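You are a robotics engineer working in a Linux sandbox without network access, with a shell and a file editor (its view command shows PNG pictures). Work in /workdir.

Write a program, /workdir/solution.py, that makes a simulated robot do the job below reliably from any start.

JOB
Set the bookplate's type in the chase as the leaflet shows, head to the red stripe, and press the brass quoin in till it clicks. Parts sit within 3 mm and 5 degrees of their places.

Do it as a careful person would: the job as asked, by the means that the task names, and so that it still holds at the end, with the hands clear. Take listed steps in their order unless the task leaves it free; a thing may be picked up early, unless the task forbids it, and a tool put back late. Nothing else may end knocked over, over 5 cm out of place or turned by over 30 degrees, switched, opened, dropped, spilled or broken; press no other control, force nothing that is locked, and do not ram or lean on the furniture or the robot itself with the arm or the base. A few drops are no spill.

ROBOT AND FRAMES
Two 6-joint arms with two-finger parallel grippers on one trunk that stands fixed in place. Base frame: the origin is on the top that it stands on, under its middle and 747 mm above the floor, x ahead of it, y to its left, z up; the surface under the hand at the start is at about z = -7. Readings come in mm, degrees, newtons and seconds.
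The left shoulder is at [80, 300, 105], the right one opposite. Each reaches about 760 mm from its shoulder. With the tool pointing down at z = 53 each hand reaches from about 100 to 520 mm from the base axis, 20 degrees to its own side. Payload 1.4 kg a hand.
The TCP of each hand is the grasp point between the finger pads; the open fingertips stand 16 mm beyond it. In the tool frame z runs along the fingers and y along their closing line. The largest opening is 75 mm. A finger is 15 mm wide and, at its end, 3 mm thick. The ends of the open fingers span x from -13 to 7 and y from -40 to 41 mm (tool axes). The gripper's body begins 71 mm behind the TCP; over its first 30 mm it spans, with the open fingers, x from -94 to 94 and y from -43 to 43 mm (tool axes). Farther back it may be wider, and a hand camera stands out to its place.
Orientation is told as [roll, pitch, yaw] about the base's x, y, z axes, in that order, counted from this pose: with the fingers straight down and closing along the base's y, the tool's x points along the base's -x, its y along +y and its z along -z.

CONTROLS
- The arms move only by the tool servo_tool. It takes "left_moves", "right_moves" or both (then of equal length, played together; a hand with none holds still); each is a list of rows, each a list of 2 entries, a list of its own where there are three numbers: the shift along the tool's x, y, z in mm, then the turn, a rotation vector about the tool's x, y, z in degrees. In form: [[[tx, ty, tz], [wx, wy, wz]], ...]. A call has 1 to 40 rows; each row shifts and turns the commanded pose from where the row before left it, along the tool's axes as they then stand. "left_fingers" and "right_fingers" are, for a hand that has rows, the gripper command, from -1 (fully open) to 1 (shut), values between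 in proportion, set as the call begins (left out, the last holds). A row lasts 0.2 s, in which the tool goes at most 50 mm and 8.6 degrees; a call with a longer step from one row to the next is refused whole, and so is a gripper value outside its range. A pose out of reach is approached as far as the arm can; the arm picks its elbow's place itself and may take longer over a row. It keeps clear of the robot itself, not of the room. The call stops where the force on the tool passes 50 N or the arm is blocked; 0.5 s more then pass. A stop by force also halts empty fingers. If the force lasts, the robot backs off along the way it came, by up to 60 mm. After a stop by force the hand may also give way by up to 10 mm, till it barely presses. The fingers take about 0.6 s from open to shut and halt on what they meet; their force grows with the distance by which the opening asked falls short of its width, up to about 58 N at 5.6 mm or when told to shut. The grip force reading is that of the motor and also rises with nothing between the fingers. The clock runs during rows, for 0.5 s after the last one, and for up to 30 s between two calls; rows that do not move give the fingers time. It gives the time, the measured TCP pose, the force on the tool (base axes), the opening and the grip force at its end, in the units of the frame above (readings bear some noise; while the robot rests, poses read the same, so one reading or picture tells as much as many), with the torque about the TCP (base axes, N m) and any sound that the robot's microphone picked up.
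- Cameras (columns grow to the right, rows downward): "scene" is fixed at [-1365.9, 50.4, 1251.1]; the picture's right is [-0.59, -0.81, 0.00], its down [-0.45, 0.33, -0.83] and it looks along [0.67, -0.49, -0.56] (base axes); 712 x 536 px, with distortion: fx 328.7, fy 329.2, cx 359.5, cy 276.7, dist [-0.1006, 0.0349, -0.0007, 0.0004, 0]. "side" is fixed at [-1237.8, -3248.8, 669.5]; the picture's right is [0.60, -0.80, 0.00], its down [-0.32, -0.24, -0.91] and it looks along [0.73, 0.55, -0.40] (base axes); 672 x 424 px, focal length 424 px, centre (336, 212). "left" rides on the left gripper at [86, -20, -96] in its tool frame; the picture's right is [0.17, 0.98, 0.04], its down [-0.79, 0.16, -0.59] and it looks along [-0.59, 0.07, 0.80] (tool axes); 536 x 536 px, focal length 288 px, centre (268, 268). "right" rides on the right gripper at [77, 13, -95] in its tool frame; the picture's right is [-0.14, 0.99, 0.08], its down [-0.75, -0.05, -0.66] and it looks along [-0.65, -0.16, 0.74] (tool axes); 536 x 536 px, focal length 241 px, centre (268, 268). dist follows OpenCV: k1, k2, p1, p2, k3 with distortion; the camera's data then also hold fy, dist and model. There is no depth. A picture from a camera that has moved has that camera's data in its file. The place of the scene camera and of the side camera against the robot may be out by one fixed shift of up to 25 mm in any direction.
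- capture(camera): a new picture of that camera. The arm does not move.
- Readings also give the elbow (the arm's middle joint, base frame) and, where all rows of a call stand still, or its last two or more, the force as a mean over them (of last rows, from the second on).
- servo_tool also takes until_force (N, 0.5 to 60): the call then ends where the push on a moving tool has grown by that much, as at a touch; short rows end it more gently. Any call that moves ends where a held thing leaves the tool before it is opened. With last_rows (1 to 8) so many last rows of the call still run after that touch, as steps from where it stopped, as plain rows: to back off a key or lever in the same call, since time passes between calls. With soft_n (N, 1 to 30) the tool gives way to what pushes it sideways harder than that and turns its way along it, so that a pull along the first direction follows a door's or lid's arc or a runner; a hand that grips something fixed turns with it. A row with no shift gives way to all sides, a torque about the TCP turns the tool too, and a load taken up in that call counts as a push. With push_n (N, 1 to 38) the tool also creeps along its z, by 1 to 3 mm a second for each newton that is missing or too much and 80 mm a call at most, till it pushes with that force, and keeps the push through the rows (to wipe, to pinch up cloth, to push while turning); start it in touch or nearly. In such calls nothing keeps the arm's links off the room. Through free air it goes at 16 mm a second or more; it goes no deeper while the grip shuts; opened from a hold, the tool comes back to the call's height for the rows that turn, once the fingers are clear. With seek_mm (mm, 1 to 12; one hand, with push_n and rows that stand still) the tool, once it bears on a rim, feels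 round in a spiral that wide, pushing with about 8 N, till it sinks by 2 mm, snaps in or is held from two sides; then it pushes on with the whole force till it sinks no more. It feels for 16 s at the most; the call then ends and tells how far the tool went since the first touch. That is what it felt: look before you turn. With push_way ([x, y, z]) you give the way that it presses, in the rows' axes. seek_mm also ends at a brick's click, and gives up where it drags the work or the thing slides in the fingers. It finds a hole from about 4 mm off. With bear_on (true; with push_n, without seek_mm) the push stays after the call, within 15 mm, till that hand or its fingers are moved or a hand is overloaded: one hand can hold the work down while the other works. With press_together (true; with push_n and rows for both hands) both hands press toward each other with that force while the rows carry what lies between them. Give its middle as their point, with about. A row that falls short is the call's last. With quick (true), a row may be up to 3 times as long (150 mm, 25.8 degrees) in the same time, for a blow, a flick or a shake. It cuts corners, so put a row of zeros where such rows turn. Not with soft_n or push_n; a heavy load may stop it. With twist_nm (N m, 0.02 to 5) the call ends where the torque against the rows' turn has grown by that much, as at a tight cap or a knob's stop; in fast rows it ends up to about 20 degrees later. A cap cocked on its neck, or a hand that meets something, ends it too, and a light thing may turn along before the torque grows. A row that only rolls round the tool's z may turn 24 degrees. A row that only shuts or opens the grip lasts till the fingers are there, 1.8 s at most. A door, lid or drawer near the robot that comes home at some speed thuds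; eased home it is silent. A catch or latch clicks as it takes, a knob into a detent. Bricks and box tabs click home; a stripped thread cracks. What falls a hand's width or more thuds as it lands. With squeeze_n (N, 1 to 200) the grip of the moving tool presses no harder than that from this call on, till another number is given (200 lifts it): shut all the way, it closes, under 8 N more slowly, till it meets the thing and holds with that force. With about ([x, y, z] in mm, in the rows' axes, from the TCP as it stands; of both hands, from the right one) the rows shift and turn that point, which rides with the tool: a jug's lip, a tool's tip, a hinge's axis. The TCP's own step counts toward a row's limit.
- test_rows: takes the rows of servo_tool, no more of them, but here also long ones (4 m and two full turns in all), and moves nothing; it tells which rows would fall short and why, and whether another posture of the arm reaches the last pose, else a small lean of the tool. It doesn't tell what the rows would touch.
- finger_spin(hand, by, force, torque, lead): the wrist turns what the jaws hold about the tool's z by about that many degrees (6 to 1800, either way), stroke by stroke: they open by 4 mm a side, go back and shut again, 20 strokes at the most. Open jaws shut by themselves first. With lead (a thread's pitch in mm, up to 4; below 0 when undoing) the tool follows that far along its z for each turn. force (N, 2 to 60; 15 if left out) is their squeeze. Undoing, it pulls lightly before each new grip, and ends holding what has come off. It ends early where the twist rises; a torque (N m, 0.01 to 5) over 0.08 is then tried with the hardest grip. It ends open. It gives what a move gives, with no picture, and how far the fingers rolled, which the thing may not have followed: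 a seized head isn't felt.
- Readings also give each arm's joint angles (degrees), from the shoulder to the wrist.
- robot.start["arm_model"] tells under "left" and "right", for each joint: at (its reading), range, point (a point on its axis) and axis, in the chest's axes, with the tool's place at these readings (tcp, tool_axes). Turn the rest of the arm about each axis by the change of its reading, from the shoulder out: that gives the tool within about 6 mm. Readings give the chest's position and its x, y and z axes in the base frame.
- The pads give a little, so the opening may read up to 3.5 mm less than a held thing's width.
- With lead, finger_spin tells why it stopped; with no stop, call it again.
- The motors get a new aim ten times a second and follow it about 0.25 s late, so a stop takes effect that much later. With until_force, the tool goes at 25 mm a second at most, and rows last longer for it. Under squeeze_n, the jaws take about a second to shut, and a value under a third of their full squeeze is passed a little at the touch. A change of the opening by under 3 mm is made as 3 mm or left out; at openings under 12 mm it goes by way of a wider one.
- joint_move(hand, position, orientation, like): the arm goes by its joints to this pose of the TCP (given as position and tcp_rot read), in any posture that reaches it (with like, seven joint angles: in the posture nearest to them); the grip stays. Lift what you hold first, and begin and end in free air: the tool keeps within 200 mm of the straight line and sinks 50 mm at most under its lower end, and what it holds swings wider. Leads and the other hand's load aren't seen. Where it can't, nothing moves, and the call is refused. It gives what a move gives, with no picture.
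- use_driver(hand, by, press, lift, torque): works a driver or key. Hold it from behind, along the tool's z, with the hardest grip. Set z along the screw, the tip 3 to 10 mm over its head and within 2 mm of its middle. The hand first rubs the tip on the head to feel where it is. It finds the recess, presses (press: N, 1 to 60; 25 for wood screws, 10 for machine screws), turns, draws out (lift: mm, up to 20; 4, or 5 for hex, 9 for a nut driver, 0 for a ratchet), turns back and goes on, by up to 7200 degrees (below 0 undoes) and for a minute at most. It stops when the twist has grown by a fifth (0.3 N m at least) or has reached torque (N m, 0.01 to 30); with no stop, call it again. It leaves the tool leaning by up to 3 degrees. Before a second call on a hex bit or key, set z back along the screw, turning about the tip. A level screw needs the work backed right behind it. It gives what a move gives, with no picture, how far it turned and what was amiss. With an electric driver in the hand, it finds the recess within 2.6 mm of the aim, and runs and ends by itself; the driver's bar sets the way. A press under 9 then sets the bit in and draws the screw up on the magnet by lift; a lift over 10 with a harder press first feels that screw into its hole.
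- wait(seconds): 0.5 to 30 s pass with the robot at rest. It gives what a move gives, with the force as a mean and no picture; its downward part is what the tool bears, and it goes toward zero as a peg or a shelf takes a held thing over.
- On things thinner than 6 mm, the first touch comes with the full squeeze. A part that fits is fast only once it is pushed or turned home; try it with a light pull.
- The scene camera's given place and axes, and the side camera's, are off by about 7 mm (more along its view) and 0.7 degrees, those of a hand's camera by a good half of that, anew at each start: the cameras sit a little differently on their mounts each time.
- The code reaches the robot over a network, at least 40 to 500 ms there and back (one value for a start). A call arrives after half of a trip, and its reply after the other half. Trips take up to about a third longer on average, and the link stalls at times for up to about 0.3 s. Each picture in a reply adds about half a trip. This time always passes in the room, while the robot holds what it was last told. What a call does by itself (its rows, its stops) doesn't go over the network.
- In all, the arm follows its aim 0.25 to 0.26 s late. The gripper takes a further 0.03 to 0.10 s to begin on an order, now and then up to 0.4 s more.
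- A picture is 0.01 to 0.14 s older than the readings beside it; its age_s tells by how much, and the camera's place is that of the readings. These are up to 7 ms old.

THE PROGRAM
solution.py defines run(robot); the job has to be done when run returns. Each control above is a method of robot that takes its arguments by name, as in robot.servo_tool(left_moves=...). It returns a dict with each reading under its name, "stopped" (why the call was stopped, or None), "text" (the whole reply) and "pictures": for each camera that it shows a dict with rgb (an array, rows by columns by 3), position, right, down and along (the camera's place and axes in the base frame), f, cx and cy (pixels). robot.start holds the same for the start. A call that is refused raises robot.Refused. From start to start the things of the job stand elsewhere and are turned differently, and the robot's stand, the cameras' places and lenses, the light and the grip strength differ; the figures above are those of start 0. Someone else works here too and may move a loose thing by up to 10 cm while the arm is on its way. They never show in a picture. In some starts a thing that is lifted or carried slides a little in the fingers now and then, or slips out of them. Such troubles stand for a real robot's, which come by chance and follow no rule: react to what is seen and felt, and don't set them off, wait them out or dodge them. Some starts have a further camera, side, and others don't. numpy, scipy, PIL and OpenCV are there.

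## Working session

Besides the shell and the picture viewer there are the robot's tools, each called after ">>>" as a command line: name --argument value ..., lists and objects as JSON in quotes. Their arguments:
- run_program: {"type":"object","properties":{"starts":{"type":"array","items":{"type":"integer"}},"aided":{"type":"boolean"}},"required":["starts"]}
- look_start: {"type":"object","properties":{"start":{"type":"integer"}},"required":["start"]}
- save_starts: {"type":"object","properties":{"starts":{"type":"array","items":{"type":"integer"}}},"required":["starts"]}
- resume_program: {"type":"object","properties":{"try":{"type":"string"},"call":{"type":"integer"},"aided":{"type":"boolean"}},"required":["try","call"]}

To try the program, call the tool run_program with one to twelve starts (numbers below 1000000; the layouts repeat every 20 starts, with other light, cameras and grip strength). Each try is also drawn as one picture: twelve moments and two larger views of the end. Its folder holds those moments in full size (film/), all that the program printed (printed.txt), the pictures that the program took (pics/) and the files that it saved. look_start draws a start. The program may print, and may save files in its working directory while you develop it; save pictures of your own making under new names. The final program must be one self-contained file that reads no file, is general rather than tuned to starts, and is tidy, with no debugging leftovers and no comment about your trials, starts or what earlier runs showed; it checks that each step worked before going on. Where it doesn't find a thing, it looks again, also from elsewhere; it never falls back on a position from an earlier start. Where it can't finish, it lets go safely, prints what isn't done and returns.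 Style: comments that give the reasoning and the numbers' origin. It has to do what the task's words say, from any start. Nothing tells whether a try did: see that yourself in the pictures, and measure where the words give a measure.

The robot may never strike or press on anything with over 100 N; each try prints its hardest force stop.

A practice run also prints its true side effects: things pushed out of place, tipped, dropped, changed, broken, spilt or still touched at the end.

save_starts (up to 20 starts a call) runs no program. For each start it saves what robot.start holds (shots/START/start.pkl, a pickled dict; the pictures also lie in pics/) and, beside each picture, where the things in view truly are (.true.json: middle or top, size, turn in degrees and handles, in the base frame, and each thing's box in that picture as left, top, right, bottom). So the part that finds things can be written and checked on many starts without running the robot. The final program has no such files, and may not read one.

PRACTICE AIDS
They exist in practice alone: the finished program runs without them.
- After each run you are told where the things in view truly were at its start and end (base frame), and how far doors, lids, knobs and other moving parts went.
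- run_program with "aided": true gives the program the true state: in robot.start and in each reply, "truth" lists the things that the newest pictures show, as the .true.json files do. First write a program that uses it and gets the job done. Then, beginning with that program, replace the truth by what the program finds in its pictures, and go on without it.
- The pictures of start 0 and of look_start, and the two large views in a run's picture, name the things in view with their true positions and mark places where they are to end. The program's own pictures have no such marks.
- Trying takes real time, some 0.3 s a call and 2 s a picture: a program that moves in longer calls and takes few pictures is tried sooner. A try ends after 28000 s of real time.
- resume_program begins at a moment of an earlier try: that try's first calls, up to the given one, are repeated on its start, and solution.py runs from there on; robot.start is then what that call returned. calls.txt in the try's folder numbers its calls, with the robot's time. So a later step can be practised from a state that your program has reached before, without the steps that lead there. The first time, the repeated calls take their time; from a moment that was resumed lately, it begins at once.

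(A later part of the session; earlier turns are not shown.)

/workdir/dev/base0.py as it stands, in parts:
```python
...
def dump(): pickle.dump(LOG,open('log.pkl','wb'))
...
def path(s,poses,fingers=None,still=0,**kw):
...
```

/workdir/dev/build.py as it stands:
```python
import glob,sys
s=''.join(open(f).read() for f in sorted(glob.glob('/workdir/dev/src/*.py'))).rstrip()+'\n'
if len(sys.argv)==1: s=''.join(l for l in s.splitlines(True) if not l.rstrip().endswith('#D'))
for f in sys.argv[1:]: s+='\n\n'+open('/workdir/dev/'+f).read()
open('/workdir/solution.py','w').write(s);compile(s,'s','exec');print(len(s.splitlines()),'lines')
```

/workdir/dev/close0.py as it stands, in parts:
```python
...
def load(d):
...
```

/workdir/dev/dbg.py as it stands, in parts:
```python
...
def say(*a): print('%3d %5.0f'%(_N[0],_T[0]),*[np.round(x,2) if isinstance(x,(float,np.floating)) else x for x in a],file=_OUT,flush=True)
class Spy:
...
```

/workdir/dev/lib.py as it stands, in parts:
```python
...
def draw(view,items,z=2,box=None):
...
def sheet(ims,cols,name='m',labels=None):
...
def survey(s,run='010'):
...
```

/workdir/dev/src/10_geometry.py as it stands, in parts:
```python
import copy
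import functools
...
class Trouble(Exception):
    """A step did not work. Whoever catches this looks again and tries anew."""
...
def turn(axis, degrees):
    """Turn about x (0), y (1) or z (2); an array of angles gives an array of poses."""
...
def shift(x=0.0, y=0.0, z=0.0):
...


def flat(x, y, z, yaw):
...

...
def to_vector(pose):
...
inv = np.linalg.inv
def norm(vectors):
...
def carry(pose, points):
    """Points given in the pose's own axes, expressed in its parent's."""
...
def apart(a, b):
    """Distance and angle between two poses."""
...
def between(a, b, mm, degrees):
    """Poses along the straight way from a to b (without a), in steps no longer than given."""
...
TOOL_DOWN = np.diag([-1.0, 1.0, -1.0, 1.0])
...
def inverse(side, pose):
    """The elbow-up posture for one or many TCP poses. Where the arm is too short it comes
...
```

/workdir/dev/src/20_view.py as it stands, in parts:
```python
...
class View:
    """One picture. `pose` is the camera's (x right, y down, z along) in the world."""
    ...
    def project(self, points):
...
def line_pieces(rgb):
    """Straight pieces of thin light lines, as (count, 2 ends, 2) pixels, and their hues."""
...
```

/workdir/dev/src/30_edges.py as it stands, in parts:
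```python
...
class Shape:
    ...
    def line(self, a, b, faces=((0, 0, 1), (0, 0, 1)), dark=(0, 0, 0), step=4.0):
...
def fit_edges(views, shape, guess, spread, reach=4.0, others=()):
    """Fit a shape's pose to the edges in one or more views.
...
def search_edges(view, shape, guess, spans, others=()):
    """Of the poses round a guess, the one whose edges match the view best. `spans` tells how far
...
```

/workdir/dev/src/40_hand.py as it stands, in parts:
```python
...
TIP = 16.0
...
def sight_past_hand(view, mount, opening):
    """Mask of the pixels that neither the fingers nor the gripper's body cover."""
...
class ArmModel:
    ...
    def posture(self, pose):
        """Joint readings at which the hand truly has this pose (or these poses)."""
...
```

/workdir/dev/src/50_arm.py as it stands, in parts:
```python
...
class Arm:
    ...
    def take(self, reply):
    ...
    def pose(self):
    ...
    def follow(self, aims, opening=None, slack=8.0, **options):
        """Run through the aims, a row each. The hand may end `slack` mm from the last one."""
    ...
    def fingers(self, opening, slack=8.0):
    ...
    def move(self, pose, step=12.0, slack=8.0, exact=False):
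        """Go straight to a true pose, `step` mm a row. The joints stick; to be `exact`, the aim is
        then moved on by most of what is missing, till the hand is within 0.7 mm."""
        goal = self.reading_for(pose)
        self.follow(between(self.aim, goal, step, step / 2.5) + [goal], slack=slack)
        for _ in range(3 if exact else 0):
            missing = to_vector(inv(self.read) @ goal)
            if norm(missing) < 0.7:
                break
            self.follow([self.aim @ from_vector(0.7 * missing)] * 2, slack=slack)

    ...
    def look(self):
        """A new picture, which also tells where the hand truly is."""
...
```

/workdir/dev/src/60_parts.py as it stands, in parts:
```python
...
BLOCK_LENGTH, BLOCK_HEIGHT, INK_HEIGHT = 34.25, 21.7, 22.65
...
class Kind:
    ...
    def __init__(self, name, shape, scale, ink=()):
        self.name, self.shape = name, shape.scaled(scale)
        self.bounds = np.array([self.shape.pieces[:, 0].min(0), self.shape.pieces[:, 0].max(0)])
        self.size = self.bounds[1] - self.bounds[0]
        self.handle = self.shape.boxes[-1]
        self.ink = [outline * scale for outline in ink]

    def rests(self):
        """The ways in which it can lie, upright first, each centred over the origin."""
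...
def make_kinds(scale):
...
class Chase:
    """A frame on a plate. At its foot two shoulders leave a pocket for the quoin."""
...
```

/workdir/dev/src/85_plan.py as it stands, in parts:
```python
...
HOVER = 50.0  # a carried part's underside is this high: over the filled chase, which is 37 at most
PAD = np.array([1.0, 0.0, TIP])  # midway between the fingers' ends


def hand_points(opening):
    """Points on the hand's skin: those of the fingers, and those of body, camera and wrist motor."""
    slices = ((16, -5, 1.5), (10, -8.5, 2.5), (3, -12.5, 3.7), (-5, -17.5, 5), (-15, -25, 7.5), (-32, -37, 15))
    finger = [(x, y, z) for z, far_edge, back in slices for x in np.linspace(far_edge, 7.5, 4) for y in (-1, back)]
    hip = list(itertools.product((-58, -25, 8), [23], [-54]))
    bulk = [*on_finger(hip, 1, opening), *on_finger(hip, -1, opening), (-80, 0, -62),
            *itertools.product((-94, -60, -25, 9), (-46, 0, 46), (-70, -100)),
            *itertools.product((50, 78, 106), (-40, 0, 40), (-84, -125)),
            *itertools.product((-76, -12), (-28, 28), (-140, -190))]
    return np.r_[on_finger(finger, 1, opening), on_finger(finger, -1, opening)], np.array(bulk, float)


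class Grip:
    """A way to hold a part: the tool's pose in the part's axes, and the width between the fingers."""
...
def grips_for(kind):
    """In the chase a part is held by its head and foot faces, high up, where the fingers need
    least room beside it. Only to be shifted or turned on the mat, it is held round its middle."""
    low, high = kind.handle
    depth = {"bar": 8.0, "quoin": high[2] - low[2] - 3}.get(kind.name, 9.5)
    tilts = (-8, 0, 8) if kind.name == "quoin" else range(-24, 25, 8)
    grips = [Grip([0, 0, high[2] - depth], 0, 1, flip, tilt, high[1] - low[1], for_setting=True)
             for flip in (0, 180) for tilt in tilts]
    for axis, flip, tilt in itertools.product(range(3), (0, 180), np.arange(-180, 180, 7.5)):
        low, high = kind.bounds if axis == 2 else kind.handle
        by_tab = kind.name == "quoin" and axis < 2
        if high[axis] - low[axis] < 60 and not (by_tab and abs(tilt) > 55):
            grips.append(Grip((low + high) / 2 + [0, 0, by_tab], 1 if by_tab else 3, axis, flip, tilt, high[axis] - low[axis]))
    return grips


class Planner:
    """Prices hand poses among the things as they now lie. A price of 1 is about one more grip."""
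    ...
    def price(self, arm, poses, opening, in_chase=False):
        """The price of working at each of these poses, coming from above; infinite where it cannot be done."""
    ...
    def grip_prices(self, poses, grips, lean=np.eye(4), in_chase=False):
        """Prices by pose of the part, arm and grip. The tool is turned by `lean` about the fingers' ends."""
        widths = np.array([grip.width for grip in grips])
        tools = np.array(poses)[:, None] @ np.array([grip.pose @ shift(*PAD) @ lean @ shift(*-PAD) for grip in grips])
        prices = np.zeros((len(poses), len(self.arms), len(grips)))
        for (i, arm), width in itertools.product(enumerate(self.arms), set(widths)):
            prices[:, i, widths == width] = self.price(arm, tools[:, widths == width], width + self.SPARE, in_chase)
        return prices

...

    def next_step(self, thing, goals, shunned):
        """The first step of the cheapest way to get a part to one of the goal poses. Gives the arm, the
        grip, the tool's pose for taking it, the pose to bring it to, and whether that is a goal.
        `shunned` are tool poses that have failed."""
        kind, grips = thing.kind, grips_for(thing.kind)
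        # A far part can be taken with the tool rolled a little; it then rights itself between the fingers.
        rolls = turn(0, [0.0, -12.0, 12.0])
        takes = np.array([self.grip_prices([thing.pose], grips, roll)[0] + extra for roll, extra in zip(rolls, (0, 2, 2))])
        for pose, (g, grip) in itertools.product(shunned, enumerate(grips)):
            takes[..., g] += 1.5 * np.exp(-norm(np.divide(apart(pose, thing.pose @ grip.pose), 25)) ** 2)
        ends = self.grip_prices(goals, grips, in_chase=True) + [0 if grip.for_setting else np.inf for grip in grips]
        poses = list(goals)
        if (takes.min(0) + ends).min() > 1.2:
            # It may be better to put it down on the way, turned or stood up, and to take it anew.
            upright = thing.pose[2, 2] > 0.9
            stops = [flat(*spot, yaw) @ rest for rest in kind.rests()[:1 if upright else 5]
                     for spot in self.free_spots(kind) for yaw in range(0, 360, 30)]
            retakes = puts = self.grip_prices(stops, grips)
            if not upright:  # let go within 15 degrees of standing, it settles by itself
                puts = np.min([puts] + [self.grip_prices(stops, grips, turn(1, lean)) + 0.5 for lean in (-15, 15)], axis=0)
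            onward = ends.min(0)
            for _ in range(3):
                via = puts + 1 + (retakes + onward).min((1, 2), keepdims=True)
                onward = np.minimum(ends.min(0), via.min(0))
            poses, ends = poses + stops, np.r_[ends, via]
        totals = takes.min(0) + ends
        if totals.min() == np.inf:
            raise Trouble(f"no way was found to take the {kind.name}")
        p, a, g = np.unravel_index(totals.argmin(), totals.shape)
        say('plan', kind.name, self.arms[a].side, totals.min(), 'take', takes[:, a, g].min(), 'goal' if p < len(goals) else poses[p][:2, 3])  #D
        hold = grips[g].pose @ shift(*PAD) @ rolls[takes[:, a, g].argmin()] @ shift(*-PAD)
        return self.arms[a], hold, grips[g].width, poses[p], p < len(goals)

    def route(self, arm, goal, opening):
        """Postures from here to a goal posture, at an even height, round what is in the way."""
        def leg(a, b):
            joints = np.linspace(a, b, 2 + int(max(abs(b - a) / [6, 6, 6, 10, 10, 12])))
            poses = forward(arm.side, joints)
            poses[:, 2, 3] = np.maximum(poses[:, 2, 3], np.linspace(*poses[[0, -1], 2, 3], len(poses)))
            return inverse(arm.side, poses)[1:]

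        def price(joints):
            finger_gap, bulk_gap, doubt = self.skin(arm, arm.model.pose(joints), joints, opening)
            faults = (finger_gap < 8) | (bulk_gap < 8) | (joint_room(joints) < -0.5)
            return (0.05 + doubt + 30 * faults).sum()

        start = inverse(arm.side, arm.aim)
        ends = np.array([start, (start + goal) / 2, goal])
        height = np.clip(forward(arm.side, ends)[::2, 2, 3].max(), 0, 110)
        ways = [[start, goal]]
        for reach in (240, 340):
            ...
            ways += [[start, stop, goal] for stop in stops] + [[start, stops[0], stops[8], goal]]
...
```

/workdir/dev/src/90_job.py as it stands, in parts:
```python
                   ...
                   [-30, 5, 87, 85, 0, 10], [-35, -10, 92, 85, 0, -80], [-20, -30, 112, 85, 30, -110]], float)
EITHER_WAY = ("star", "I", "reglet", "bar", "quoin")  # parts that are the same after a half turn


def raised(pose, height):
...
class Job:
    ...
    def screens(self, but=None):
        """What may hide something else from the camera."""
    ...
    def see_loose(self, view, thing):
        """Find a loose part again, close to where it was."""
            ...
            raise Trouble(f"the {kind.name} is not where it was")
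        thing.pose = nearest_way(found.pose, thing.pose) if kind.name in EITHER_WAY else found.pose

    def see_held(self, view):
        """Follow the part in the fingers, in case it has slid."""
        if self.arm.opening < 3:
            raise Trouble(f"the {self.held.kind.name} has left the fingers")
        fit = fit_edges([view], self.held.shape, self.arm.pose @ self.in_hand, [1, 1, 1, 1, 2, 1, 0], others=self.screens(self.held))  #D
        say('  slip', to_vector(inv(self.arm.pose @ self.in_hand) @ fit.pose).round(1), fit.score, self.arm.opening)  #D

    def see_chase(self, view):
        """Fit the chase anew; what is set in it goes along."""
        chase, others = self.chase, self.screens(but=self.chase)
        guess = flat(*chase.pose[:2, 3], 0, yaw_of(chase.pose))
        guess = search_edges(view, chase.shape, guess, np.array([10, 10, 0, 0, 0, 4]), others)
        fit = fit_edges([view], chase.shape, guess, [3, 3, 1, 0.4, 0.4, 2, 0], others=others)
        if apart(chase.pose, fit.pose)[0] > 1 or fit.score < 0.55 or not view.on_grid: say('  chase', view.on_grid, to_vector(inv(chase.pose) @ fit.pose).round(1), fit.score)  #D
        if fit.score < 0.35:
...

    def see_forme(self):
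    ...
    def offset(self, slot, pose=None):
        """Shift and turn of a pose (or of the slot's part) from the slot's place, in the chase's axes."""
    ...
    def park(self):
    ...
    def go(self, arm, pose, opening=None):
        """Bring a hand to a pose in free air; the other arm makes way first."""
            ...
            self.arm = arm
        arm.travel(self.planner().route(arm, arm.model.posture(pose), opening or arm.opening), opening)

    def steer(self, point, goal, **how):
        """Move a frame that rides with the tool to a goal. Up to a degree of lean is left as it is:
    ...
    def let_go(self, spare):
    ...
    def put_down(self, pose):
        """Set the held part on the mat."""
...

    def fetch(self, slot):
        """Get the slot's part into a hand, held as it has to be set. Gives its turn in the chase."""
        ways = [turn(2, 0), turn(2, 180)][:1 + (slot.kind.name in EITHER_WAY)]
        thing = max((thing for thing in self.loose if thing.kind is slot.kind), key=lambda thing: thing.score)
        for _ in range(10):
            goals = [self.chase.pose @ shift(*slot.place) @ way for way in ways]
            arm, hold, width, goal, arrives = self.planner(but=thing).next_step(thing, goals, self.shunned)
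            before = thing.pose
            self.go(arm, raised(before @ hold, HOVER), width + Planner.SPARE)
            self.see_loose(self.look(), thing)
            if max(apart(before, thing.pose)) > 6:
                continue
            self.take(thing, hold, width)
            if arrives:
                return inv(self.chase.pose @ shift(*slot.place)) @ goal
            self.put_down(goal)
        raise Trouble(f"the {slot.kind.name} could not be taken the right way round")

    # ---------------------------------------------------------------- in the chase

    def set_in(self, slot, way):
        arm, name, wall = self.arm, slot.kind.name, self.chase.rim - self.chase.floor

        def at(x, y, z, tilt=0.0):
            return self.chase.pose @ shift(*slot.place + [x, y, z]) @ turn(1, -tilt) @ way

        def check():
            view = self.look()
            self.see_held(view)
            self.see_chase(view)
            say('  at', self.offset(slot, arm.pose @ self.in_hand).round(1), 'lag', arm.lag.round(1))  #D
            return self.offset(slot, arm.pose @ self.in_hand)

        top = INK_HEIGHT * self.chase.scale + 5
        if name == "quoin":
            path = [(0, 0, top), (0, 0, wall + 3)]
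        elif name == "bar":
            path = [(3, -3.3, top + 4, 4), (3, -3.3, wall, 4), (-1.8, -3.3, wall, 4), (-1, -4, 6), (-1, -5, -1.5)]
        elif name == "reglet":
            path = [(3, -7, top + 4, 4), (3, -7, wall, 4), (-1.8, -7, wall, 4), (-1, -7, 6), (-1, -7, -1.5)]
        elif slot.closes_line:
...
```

```bash
cd /workdir/dev && cat >> lib.py <<'EOF'
def looks(s,run=None):
    f=open(sorted(_g.glob(f'/workdir/runs/{run or "*"}_start{s}/looks.pkl'))[-1],'rb');L=[]
    while 1:
        try:L.append(pickle.load(f))
        except Exception: return L
def as_view(e,lines=False):
    v=View.__new__(View);v.rgb=cv2.imdecode(e['png'],1);v.focal=e['f'];v.centre=e['c'];v.size=np.array([536,536]);v.pose=e['pose'];v.tint=e['tint'];v.on_grid=e['on_grid'];v.opening=e['opening']
    v.open_sight=sight_past_hand(v,e['mount'],e['opening'])
    if lines: v.pieces,v.piece_hues=line_pieces(v.rgb)
    return v
@functools.cache
def shapes(scale): return {'chase':Chase(scale=scale).shape,**{n:k.shape for n,k in make_kinds(scale).items()}}
def items_of(e): return [(shapes(e['scale'])[n],p) for n,p in e['items']+([e['held']] if e['held'] else [])]
EOF
cat > v.py <<'EOF'
# v.py start[:run] cols radius zoom calls...   (call with suffix o: overlay)
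from lib import *
import os
if os.path.exists('/workdir/pics/m.png'): os.remove('/workdir/pics/m.png')
L=looks(*sys.argv[1].split(':'));cols,r,z=map(int,sys.argv[2:5]);IM=[];N=[]
for a in sys.argv[5:]:
    e=min(L,key=lambda e:abs(e['n']-int(a.rstrip('o'))));v=as_view(e);c=v.project(carry(v.pose@inv(e['mount']),[0,0,25]))
    IM.append(draw(v,items_of(e) if 'o' in a else [],z,(c,r)));N.append(e['n'])
sheet(IM,cols,labels=N)
EOF
python3 v.py 112 4 65 3 57 62 74 79 82 84 91 109; cp ../pics/m.png ../pics/a.png;  python3 v.py 103 4 65 3 92 95 97 99; python3 -c "
import cv2,numpy as np
cv2.imwrite('../pics/m.png',np.vstack([cv2.imread('../pics/a.png'),cv2.imread('../pics/m.png')]))"
```

```text
(no output)
```

View /workdir/pics/m.png

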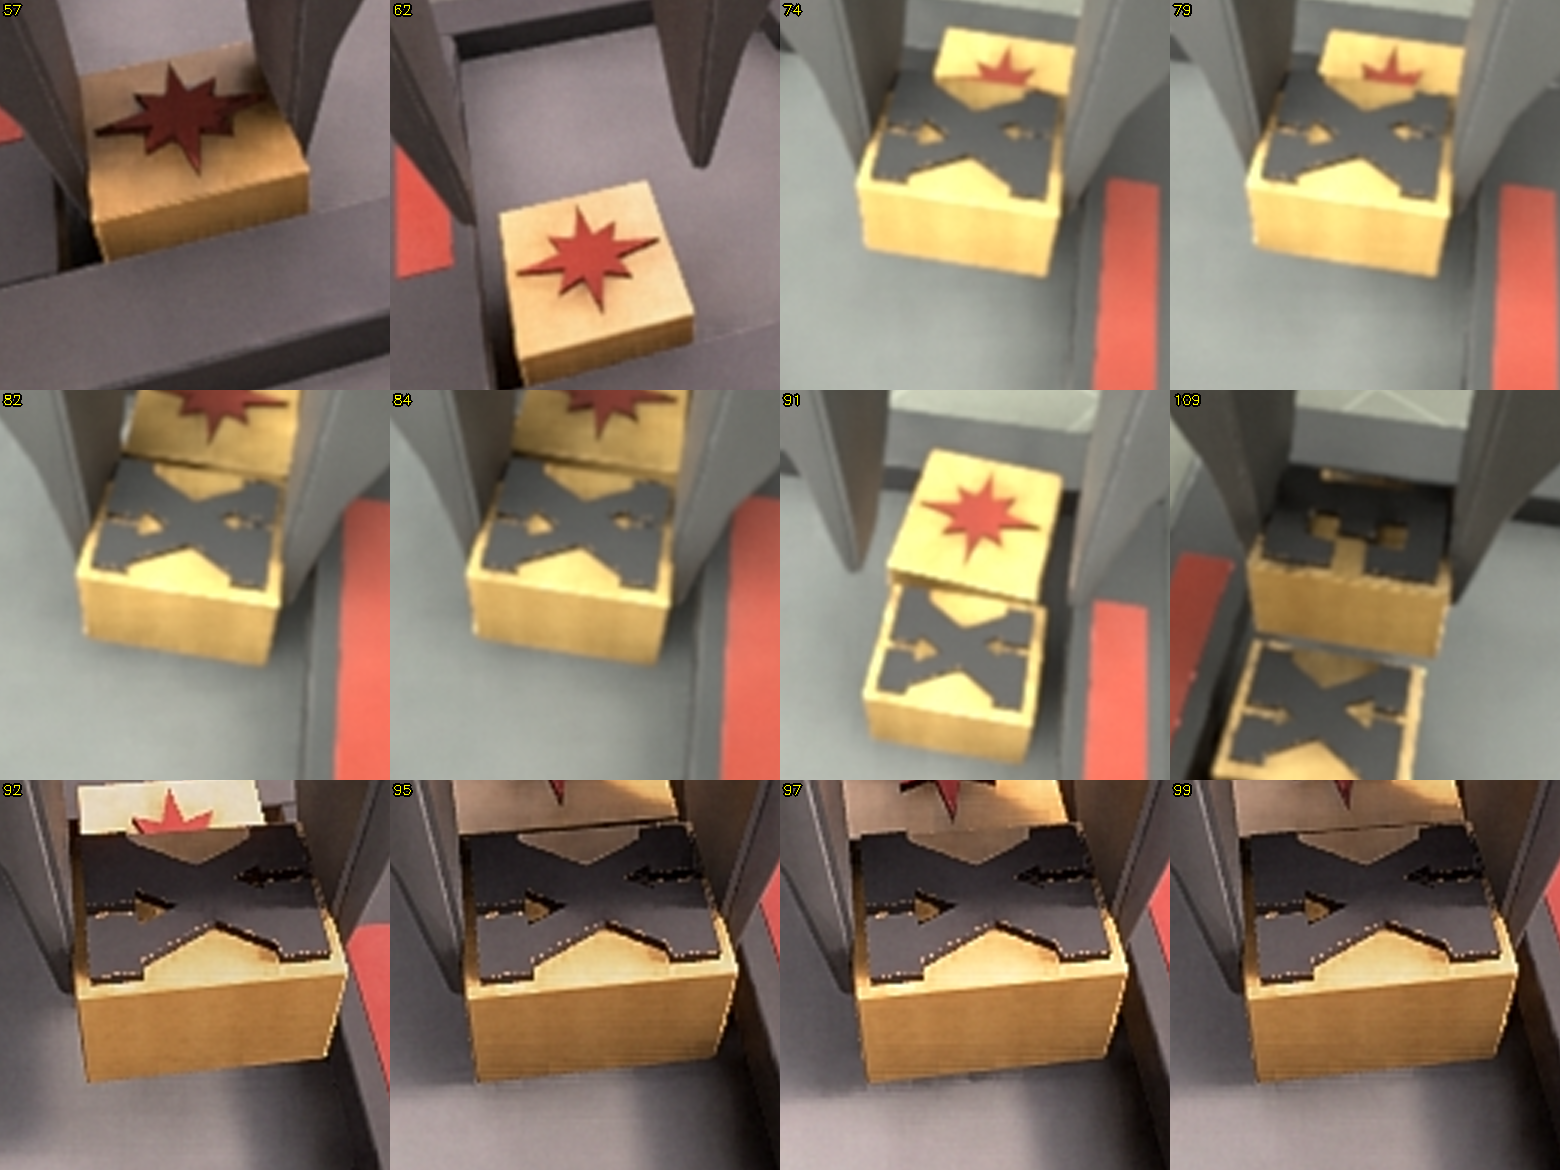

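```bash
cd /workdir/dev && cat > exp2.py <<'EOF'
def run(robot):
    robot=Spy(robot);j=Job(robot);j.survey();R=[]
    for arm,spin in zip(j.arms,(0,60)):
        q=arm.model.posture(shift(*j.chase.pose[:2,3],75)@TOOL_DOWN);q[5]=spin;j.go(arm,arm.model.pose(q),30);p0=arm.aim;a=np.radians(q[0]);B=np.array([[-np.sin(a),np.cos(a),0],[np.cos(a),np.sin(a),0],[0,0,1]])
        def rec(tag):
            v=arm.look();m=inverse(arm.side,arm.read);d=to_vector(arm.pose@inv(arm.model.pose(m)))[3:]
            R.append((arm.side,tag,B@(arm.aim-p0)[:3,3],B@(arm.read-p0)[:3,3],B@(arm.pose-arm.model.pose(inverse(arm.side,p0)))[:3,3],B@d,_T[0]))
        rec('arrive')
        for i in range(3): arm.follow([p0]*2);rec('still')
        for ax,seq in ((0,[1,2,3,4,3,2,1,0,-1,0,1,2,3,-3,3,-3,0]),(1,[1,2,3,2,1,0,-4,4,0])):
            for d in seq: arm.follow([shift(*B[ax]*d)@p0]*2);rec('ax%d'%ax)
        for d in (-22,0,-22,0):
            g=shift(z=d)@p0;arm.follow(between(arm.aim,g,5,5)+[g]);rec('z');arm.follow([g]*5);rec('still')
    pickle.dump(R,open('r.pkl','wb'))
EOF
python3 build.py dbg.py exp2.py
```

```text
1756 lines
```

>>> run_program --starts '[112]'

```text
start 112: the program ran to its end; ended at 236 s after 183 calls; force stops 0; side effects: none; picture: runs/013_start112/film.png
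truly, at the start (base frame, mm): type chase middle [353.0, -40.0, 6.0], turned 38.0 degrees; star block middle [333.0, -268.0, 6.0], turned 169.0 degrees; letter e block middle [219.0, 157.0, 6.0], turned 55.0 degrees; letter x block middle [324.0, 289.0, 6.0], turned -163.0 degrees; star block middle [398.0, 274.0, 6.0], turned -107.0 degrees; letter l block middle [392.0, 181.0, 6.0], turned 79.0 degrees; letter i block middle [457.0, 324.0, 6.0], turned 40.0 degrees; letter b block middle [219.0, 227.0, 6.0], turned 71.0 degrees; letter r block middle [197.0, -152.0, 6.0], turned 159.0 degrees; letter i block middle [119.0, 105.0, 6.0], turned 24.0 degrees; letter s block middle [360.0, -202.0, 6.0], turned -126.0 degrees; wooden reglet middle [363.0, -406.0, 4.0], turned 150.0 degrees; metal furniture bar middle [131.0, 1.0, 4.0], turned -29.0 degrees; spring quoin middle [513.0, -305.0, 3.0], turned -42.0 degrees; letter f block middle [327.0, 214.0, 7.0], turned -50.0 degrees; letter p block middle [425.0, 119.0, 6.0], turned -131.0 degrees
truly, at the end (base frame, mm): type chase middle [353.0, -40.0, 6.0], turned 38.0 degrees; star block middle [333.0, -268.0, 6.0], turned 169.0 degrees; letter e block middle [219.0, 157.0, 6.0], turned 55.0 degrees; letter x block middle [324.0, 289.0, 6.0], turned -163.0 degrees; star block middle [398.0, 274.0, 6.0], turned -107.0 degrees; letter l block middle [392.0, 181.0, 6.0], turned 79.0 degrees; letter b block middle [219.0, 227.0, 6.0], turned 71.0 degrees; letter r block middle [197.0, -152.0, 6.0], turned 159.0 degrees; letter i block middle [119.0, 105.0, 6.0], turned 24.0 degrees; letter s block middle [360.0, -202.0, 6.0], turned -126.0 degrees; wooden reglet middle [363.0, -406.0, 4.0], turned 150.0 degrees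; metal furniture bar middle [131.0, 1.0, 4.0], turned -29.0 degrees; spring quoin middle [513.0, -305.0, 3.0], turned -42.0 degrees; letter p block middle [425.0, 119.0, 6.0], turned -131.0 degrees; bookplate leaflet middle [594.0, 36.0, 125.0], turned -79.0 degrees; letter f block middle [327.0, 214.0, 7.0], turned -50.0 degrees
```

```bash
cd /workdir && rm -f pics/m.png && python3 - <<'EOF'
import pickle,numpy as np,cv2
R=pickle.load(open('runs/013_start112/r.pkl','rb'));W=1500;H=230
im=np.full((4*H,W,3),255,np.uint8);n=len(R)
A,B,C,D=[np.array([r[k] for r in R]) for k in(2,3,4,5)];B[:,2]-=A[:,2];C[:,2]-=A[:,2];A[:,2]/=8
def pl(row,y,col,sc):
    P=np.int32(np.c_[20+np.arange(n)*(W-40)/n,row*H+H/2-y*sc]);cv2.polylines(im,[P],False,col,1,cv2.LINE_AA)
    for p in P: cv2.circle(im,tuple(map(int,p)),2,col,-1)
for k in range(4):
    for g in range(-4,5): cv2.line(im,(0,int(k*H+H/2+g*24)),(W,int(k*H+H/2+g*24)),(225,)*3 if g else (160,)*3)
for k in range(3):
    pl(k,A[:,k],(0,0,0),24);pl(k,B[:,k],(255,0,0),24);pl(k,C[:,k],(0,0,255),24);pl(3,D[:,k],[(0,160,0),(200,0,200),(0,120,255)][k],240)
cv2.imwrite('pics/m.png',im)
EOF
```

```text
(no output)
```

View /workdir/pics/m.png

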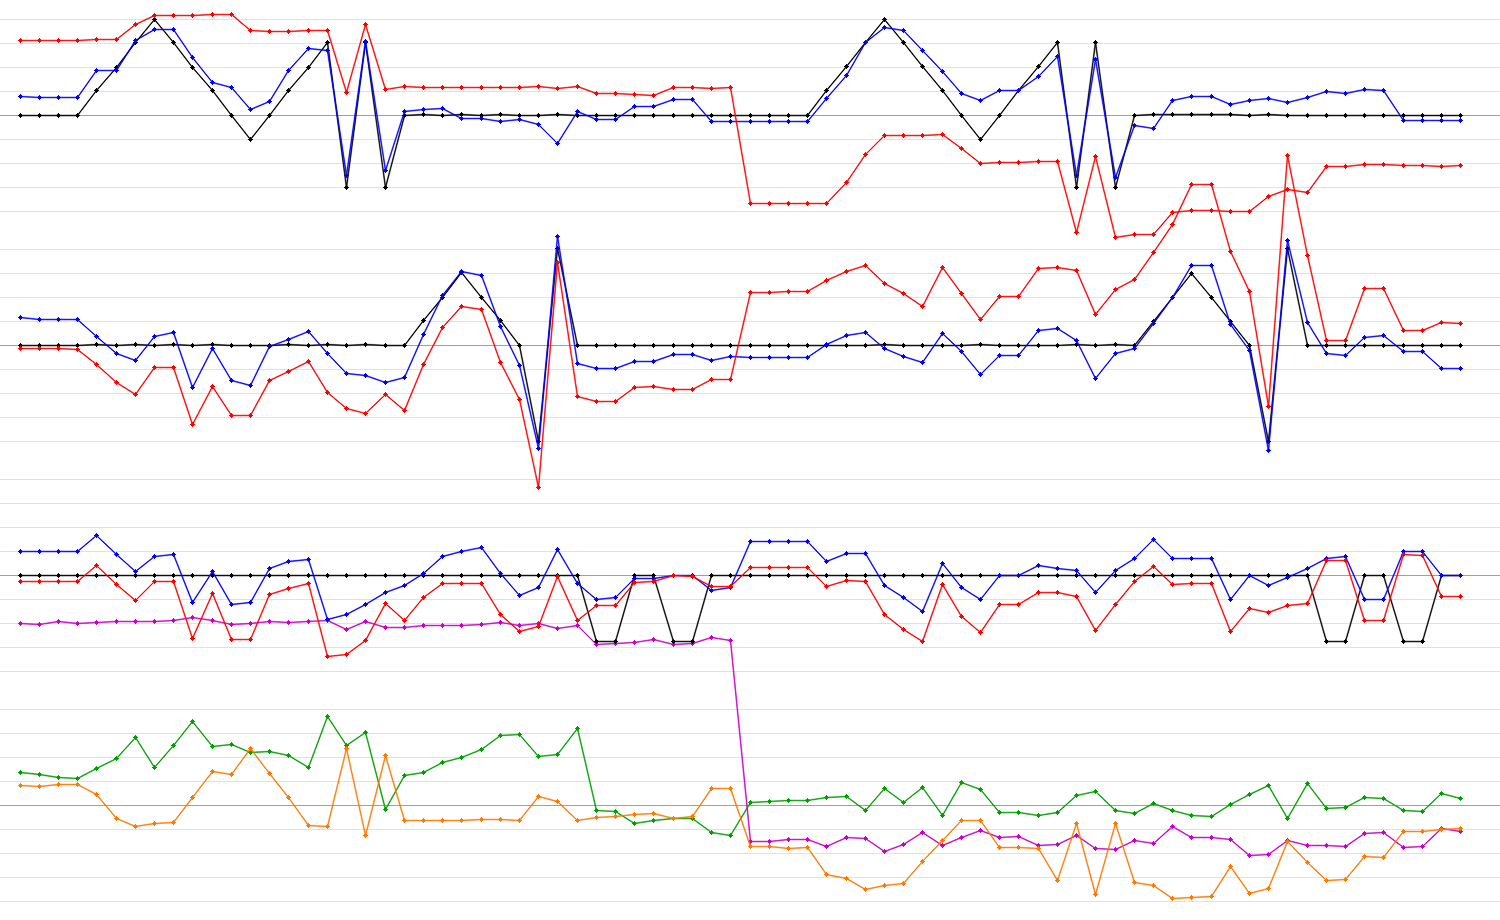

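```bash
cd /workdir/dev && cat > ed.py <<'EOF'
import glob
def _f(key): return glob.glob(f'/workdir/dev/src/{key}*')[0]
def sub(key,old,new):
    p=_f(key);s=open(p).read();assert s.count(old)==1,(key,s.count(old),old[:60]);open(p,'w').write(s.replace(old,new))
def span(key,a,b,new):
    p=_f(key);s=open(p).read();assert s.count(a)==1,(key,s.count(a),a);i=s.index(a);j=s.index(b,i+1) if b else len(s);open(p,'w').write(s[:i]+new+s[j:])
EOF
python3 - <<'EOF'
from ed import *
span('85','def hand_points','    hip = ','''def far_edge(z):
    """Tool x of the fingers' sloping edge, as found by touch. Their other edge is straight, at 7.5."""
    return -8.7 - 0.67 * (TIP - z)


def hand_points(opening):
    """Points on the hand's skin: those of the fingers, and those of body, camera and wrist motor."""
    slices = ((16, 1.5), (10, 2.5), (3, 3.7), (-5, 5), (-15, 7.5), (-32, 15))
    finger = [(x, y, z) for z, back in slices for x in np.linspace(far_edge(z), 7.5, 4) for y in (-1, back)]
''')
sub('85','PAD = np.array([1.0, 0.0, TIP])','PAD = np.array([-1.0, 0.0, TIP])')
span('85','    depth = {"bar"','    for axis, flip, tilt','''    depth = {"bar": 7.0, "L": 7.0, "quoin": high[2] - low[2] - 3}.get(kind.name, 9.5)
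    outline = [(x, 0, z) for z in np.arange(-4, TIP + 1) for x in (far_edge(z), 7.5)]
    grips = []
    for flip, tilt in itertools.product((0, 180), (-8, 0, 8) if kind.name == "quoin" else range(-24, 25, 8)):
        grip = Grip([0, 0, high[2] - depth], 0, 1, flip, tilt, high[1] - low[1], for_setting=True)
        if kind.ink:  # lines are set from left to right, so the fingers must not stand out to the left
            points = carry(grip.pose, outline)
            grip.pose = shift(max(0, low[0] + 1 - points[points[:, 2] < high[2] + 1, 0].min())) @ grip.pose
        grips.append(grip)
''')
span('85','    def next_step','        if (takes.min(0)','''    def next_step(self, thing, goal, shunned):
        """The first step of the cheapest way to get a part to its goal pose. `shunned` are tool
        poses that have failed."""
        kind, grips = thing.kind, grips_for(thing.kind)
        # A far part can be taken with the tool rolled a little; it then rights itself between the fingers.
        ways = list(itertools.product([thing.pose, thing.pose @ turn(2, 180)][:1 + kind.either_way], (0, -12, 12)))
        takes = np.array([self.grip_prices([pose], grips, turn(0, roll))[0] + 2 * bool(roll) for pose, roll in ways])
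        for w, a, g in np.argwhere(takes < np.inf):
            takes[w, a, g] += sum(1.5 * np.exp(-norm(np.divide(apart(pose, ways[w][0] @ grips[g].pose), 25)) ** 2)
                                  for pose in shunned)
        ends = self.grip_prices([goal], grips, in_chase=True) + [0 if grip.for_setting else np.inf for grip in grips]
        poses = [goal]
''')
span('85',"        say('plan'",'    def route','''        say('plan', kind.name, self.arms[a].side, totals.min(), 'take', takes[:, a, g].min(), poses[p][:2, 3] if p else 'goal')  #D
        thing.pose, roll = ways[takes[:, a, g].argmin()]
        return Step(self.arms[a], grips[g].pose @ about_pad(turn(0, roll)), grips[g].width, poses[p] if p else None)

''')
sub('85','grip.pose @ shift(*PAD) @ lean @ shift(*-PAD)','grip.pose @ about_pad(lean)')
sub('85','def far_edge(z):','''# One hand takes a part (tool pose in the part's axes, width) and brings it to a stop on the mat, or to the chase (None).
Step = collections.namedtuple("Step", "arm hold width stop")


def about_pad(lean):
    return shift(*PAD) @ lean @ shift(*-PAD)


def far_edge(z):''')
sub('10','import copy','import collections\nimport copy')
sub('60','''        self.ink = [outline * scale for outline in ink]
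''','''        self.ink = [outline * scale for outline in ink]
        self.either_way = name in ("star", "I", "reglet", "bar", "quoin")  # the same after a half turn
''')
sub('90','EITHER_WAY = ("star", "I", "reglet", "bar", "quoin")  # parts that are the same after a half turn\n','')
sub('90','if kind.name in EITHER_WAY else','if kind.either_way else')
span('90','    def see_held','    def see_chase','''    def see_held(self, view):
        """Follow the part in the fingers. Between them it can slide two ways and pivot."""
        shape, pose, others = self.held.shape, self.arm.pose @ self.in_hand, self.screens(but=self.held)
        if self.arm.opening < 3:
            raise Trouble(f"the {self.held.kind.name} has left the fingers")
        free = abs(self.in_hand[1, :3]) < 0.7
        stayed = fit_edges([view], shape, pose, [0.2] * 3 + [0.4] * 3 + [0], 2, others)
        guess = search_edges(view, shape, pose, np.r_[8 * free, 20 * ~free], others)
        slid = fit_edges([view], shape, guess, np.r_[0.2 + free, 0.4 + 2 * ~free, 0], 3, others)
        if slid.score > stayed.score + 0.06 or stayed.score < 0.45: say('  slip', to_vector(inv(pose) @ slid.pose).round(1), stayed.score, slid.score, self.arm.opening)  #D
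        if slid.score > stayed.score + 0.15:
            self.in_hand = inv(self.arm.pose) @ slid.pose

''')
span('90','    def fetch','def run(','''    def fetch(self, slot):
        """Get the slot's part into a hand, held as it has to be set."""
        thing = max((thing for thing in self.loose if thing.kind is slot.kind), key=lambda thing: thing.score)
        for _ in range(10):
            step = self.planner(but=thing).next_step(thing, self.chase.pose @ shift(*slot.place), self.shunned)
            before = thing.pose
            self.go(step.arm, raised(before @ step.hold, HOVER), step.width + Planner.SPARE)
            self.see_loose(self.look(), thing)
            if max(apart(before, thing.pose)) > 6:
                continue
            self.take(thing, step.hold, step.width)
            if step.stop is None:
                return
            self.put_down(step.stop)
        raise Trouble(f"the {slot.kind.name} could not be taken the right way round")

    # ---------------------------------------------------------------- in the chase

    def guide(self, slot, x, y, z, tilt=0.0, step=3.0):
        """Bring the held part to an offset from its place; `tilt` lowers its left end."""
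        self.steer(self.in_hand, self.chase.pose @ shift(*slot.place + [x, y, z]) @ turn(1, -tilt), step=step, slack=12)

    def check(self, slot):
        """Look where the held part is, as an offset from its place."""
        view = self.look()
        self.see_held(view)
        self.see_chase(view)
        say('  at', self.offset(slot, self.arm.pose @ self.in_hand).round(1), 'lag', (self.arm.lag @ self.chase.pose[:3, :3]).round(1))  #D
        return self.offset(slot, self.arm.pose @ self.in_hand)

    def line_up(self, slot, x, y, z, tilt=0.0):
        for _ in range(3):
            self.guide(slot, x, y, z, tilt, step=6)
            if norm(self.check(slot)[:3] - [x, y, z]) < 3:
                return

    def extent(self, slots):
        """The corners of the set parts' common bounds, in the chase's axes."""
        points = carry(inv(self.chase.pose), np.concatenate([slot.thing.corners for slot in slots]))
        return points.min(0), points.max(0)

    def set_in(self, slot):
        arm, kind = self.arm, slot.kind
        wall, top = self.chase.rim - self.chase.floor, INK_HEIGHT * self.chase.scale + 5
        beside = [other for other in self.filled if other.place[1] == slot.place[1]]
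        ahead = [other for other in self.filled if other not in beside]
        x = 4 + (self.extent(beside)[1][0] - slot.place[0] + kind.size[0] / 2 if beside else -1)
        y = -8 + (self.extent(ahead)[0][1] - slot.place[1] - kind.size[1] / 2 if ahead else 0)
        self.go(arm, self.chase.pose @ shift(*slot.place + [x, y, top + 12]) @ inv(self.in_hand))
        self.check(slot)
        if kind.name == "quoin":
            self.line_up(slot, 0, -0.7, top)
            for z in range(21, -16, -3):
                self.steer(self.in_hand, self.chase.pose @ shift(*slot.place + [0, -0.7, z]), step=3, slack=30)
                self.check(slot)
                say(z, arm.robot.last[arm.side + '_ft_force'], [l for l in arm.robot.last['text'].splitlines() if not l.startswith(('left', 'right', 'chest', 'time'))])  #D
                if "click" in arm.heard:
                    break
            arm.move(arm.pose)
        elif kind.ink:
            level = wall + 4 if slot.closes_line else 3
            self.line_up(slot, x, y, top)
            self.guide(slot, x, y, level, step=5)
            self.guide(slot, -3.5, y, level)
            self.guide(slot, -2.5, y, -3)
        else:
            self.line_up(slot, 0, y + 3, top)
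            self.guide(slot, 0, y + 3, wall + 4, step=5)
            self.guide(slot, 0, 3, wall + 4, step=2)
            self.check(slot)  #D
            y = -2.5 if kind.name == "bar" else -7
            self.guide(slot, 0, y, wall + 4)
            self.line_up(slot, 3, y, wall + 8, tilt=4)
            self.guide(slot, 3, y, wall, tilt=4)
            self.guide(slot, -3.5, y, wall, tilt=4)
            self.guide(slot, -3, y, wall - 5)
            self.check(slot)  #D
            self.guide(slot, -1, -7, wall - 5)
            self.guide(slot, -1, -6.5, -3)
        x, y, z, _, _, yaw = self.check(slot)
        if z > 2:
            raise Trouble(f"the {kind.name} did not go down")
        slot.thing = self.let_go(3.5 if kind.name == "bar" else 5.5)
        slot.thing.pose = self.chase.pose @ flat(*slot.place + [x, y, 0], yaw)
        self.see_forme()

    def push_home(self, slot):
        """Push a part toward the head with the shut fingers. They lean back so that their ends
        touch first, low down, where the push cannot tip it over."""
        x, y = self.offset(slot)[:2]
        spot = slot.place + [x, -slot.kind.size[1] / 2 - 2, min(10, 0.55 * slot.kind.size[1])]
        turns = [turn(0, 13) @ TOOL_DOWN @ turn(2, flip) @ turn(1, tilt) for flip in (0, 180) for tilt in (0, -10, 10, -20, 20)]
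        tools, planner = self.chase.pose @ shift(*spot) @ np.array(turns) @ shift(*-PAD), self.planner()
        prices = np.array([planner.price(arm, tools, 0, in_chase=True) + 0.5 * (arm is not self.arm) for arm in self.arms])
        a, t = np.unravel_index(prices.argmin(), prices.shape)
        say('push', slot.kind.name, self.arms[a].side, t, prices.min())  #D

        def at(y, z):
            return self.chase.pose @ shift(*spot + [0, y, z]) @ turns[t]

        self.go(self.arms[a], at(y - 4, 36) @ shift(*-PAD), 0)
        self.see_chase(self.look())
        self.steer(shift(*PAD), at(y - 4, 22))
        self.see_chase(self.look())
        self.steer(shift(*PAD), at(y - 4, 0), step=5)
        self.steer(shift(*PAD), at(3, 0), step=2)
        self.look(); say('  pushed', (self.arm.lag @ self.chase.pose[:3, :3]).round(1), (inv(self.chase.pose) @ self.arm.pose @ shift(*PAD))[:3, 3] - spot)  #D
        self.steer(shift(*PAD), at(-4, 0), step=4)
        self.steer(shift(*PAD), at(-4, 40))
        slot.thing.pose = self.chase.pose @ shift(*slot.place + [x, 0, 0])
        self.arm.fingers(50)
        self.see_forme()

    def work(self):
        self.survey()
        for line in self.lines:
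            for slot in line:
                self.fetch(slot)
                self.set_in(slot)
            for _ in range(3):
                if slot.kind.name in ("reglet", "bar") and self.offset(slot)[1] < -1:
                    self.push_home(slot)
        self.park()


''')
sub('90','opening or arm.opening','arm.opening if opening is None else opening')
span('50','        for _ in range(3 if exact else 0):','    def as_view','''        for _ in range(4 if exact else 0):
            missing = goal[:3, 3] - self.read[:3, 3]
            if norm(missing) < 0.9:
                break
            self.follow([shift(*0.4 * missing) @ self.aim], slack=slack)

''')
EOF
python3 build.py dbg.py
```

```text
1781 lines
```

>>> run_program --starts '[112,103]'

```text
start 112: the program ran to its end; ended at 415 s after 239 calls; force stops 0; side effects: type r is still touched; picture: runs/014_start112/film.png
truly, at the start (base frame, mm): type chase middle [353.0, -40.0, 6.0], turned 38.0 degrees; star block middle [333.0, -268.0, 6.0], turned 169.0 degrees; letter e block middle [219.0, 157.0, 6.0], turned 55.0 degrees; letter x block middle [324.0, 289.0, 6.0], turned -163.0 degrees; star block middle [398.0, 274.0, 6.0], turned -107.0 degrees; letter l block middle [392.0, 181.0, 6.0], turned 79.0 degrees; letter i block middle [457.0, 324.0, 6.0], turned 40.0 degrees; letter b block middle [219.0, 227.0, 6.0], turned 71.0 degrees; letter r block middle [197.0, -152.0, 6.0], turned 159.0 degrees; letter i block middle [119.0, 105.0, 6.0], turned 24.0 degrees; letter s block middle [360.0, -202.0, 6.0], turned -126.0 degrees; wooden reglet middle [363.0, -406.0, 4.0], turned 150.0 degrees; metal furniture bar middle [131.0, 1.0, 4.0], turned -29.0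 degrees; spring quoin middle [513.0, -305.0, 3.0], turned -42.0 degrees; letter f block middle [327.0, 214.0, 7.0], turned -50.0 degrees; letter p block middle [425.0, 119.0, 6.0], turned -131.0 degrees
truly, at the end (base frame, mm): type chase middle [353.0, -40.0, 6.0], turned 38.0 degrees; star block middle [364.0, 14.0, 16.0], turned -142.0 degrees; letter e block middle [341.0, -4.0, 16.0], turned 38.0 degrees; letter x block middle [322.0, -19.0, 16.0], turned 38.0 degrees; star block middle [298.0, -37.0, 16.0], turned -142.0 degrees; letter b block middle [219.0, 227.0, 6.0], turned 71.0 degrees; letter r block middle [197.0, -151.0, 22.0], turned 159.0 degrees; letter i block middle [334.0, -69.0, 16.0], turned -142.0 degrees; letter s block middle [323.0, -82.0, 16.0], turned 38.0 degrees; wooden reglet middle [343.0, -29.0, 15.0], turned -142.0 degrees; metal furniture bar middle [131.0, 1.0, 4.0], turned -29.0 degrees; spring quoin middle [513.0, -305.0, 3.0], turned -42.0 degrees; glue bottle middle [210.0, -501.0, 83.0], turned 168.0 degrees; linen cloth middle [395.0, -537.0, 16.0], its own corners [[365.0, -531.0, -4.0], [305.0, -619.0, 11.0], [511.0, -568.0, -4.0], [416.0, -470.0, -4.0]], 25% lying open; bookplate leaflet middle [594.0, 36.0, 125.0], turned -79.0 degrees
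Not done: the left arm fell short: None

start 103: the program ran to its end; ended at 526 s after 269 calls; force stops 0; side effects: none; picture: runs/014_start103/film.png
truly, at the start (base frame, mm): type chase middle [197.0, 12.0, 3.0], turned -92.0 degrees; star block middle [328.0, 270.0, 3.0], turned -92.0 degrees; letter e block middle [365.0, 200.0, 3.0], turned 38.0 degrees; letter x block middle [277.0, -394.0, 3.0], turned -109.0 degrees; star block middle [443.0, 15.0, 3.0], turned 93.0 degrees; letter l block middle [481.0, 117.0, 3.0], turned 159.0 degrees; letter i block middle [439.0, -114.0, 3.0], turned -57.0 degrees; letter b block middle [227.0, 154.0, 3.0], turned -175.0 degrees; letter r block middle [316.0, -219.0, 3.0], turned 66.0 degrees; letter i block middle [228.0, -276.0, 3.0], turned 98.0 degrees; wooden reglet middle [380.0, -416.0, 1.0], turned -144.0 degrees; metal furniture bar middle [389.0, -94.0, 1.0], turned 71.0 degrees; spring quoin middle [233.0, -167.0, -1.0], turned -175.0 degrees; letter f block middle [313.0, 168.0, 3.0], turned -121.0 degrees; letter p block middle [419.0, 72.0, 6.0], turned -83.0 degrees; bookplate leaflet middle [604.0, -141.0, 127.0], turned -101.0 degrees
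truly, at the end (base frame, mm): type chase middle [197.0, 12.0, 3.0], turned -92.0 degrees; star block middle [240.0, 58.0, 15.0], turned 88.0 degrees; letter e block middle [238.0, -4.0, 15.0], turned -92.0 degrees; letter x block middle [239.0, 24.0, 15.0], turned -92.0 degrees; star block middle [237.0, -36.0, 15.0], turned 88.0 degrees; letter l block middle [481.0, 117.0, 3.0], turned 159.0 degrees; letter i block middle [439.0, -114.0, 3.0], turned -57.0 degrees; letter b block middle [227.0, 154.0, 3.0], turned -175.0 degrees; letter r block middle [185.0, 28.0, 15.0], turned -92.0 degrees; letter i block middle [187.0, 50.0, 15.0], turned -92.0 degrees; letter s block middle [187.0, 69.0, 15.0], turned -92.0 degrees; wooden reglet middle [216.0, 12.0, 13.0], turned -92.0 degrees; metal furniture bar middle [389.0, -94.0, 1.0], turned 71.0 degrees; spring quoin middle [233.0, -167.0, -1.0], turned -175.0 degrees; letter f block middle [313.0, 168.0, 3.0], turned -121.0 degrees
Not done: the B is not where it was
```

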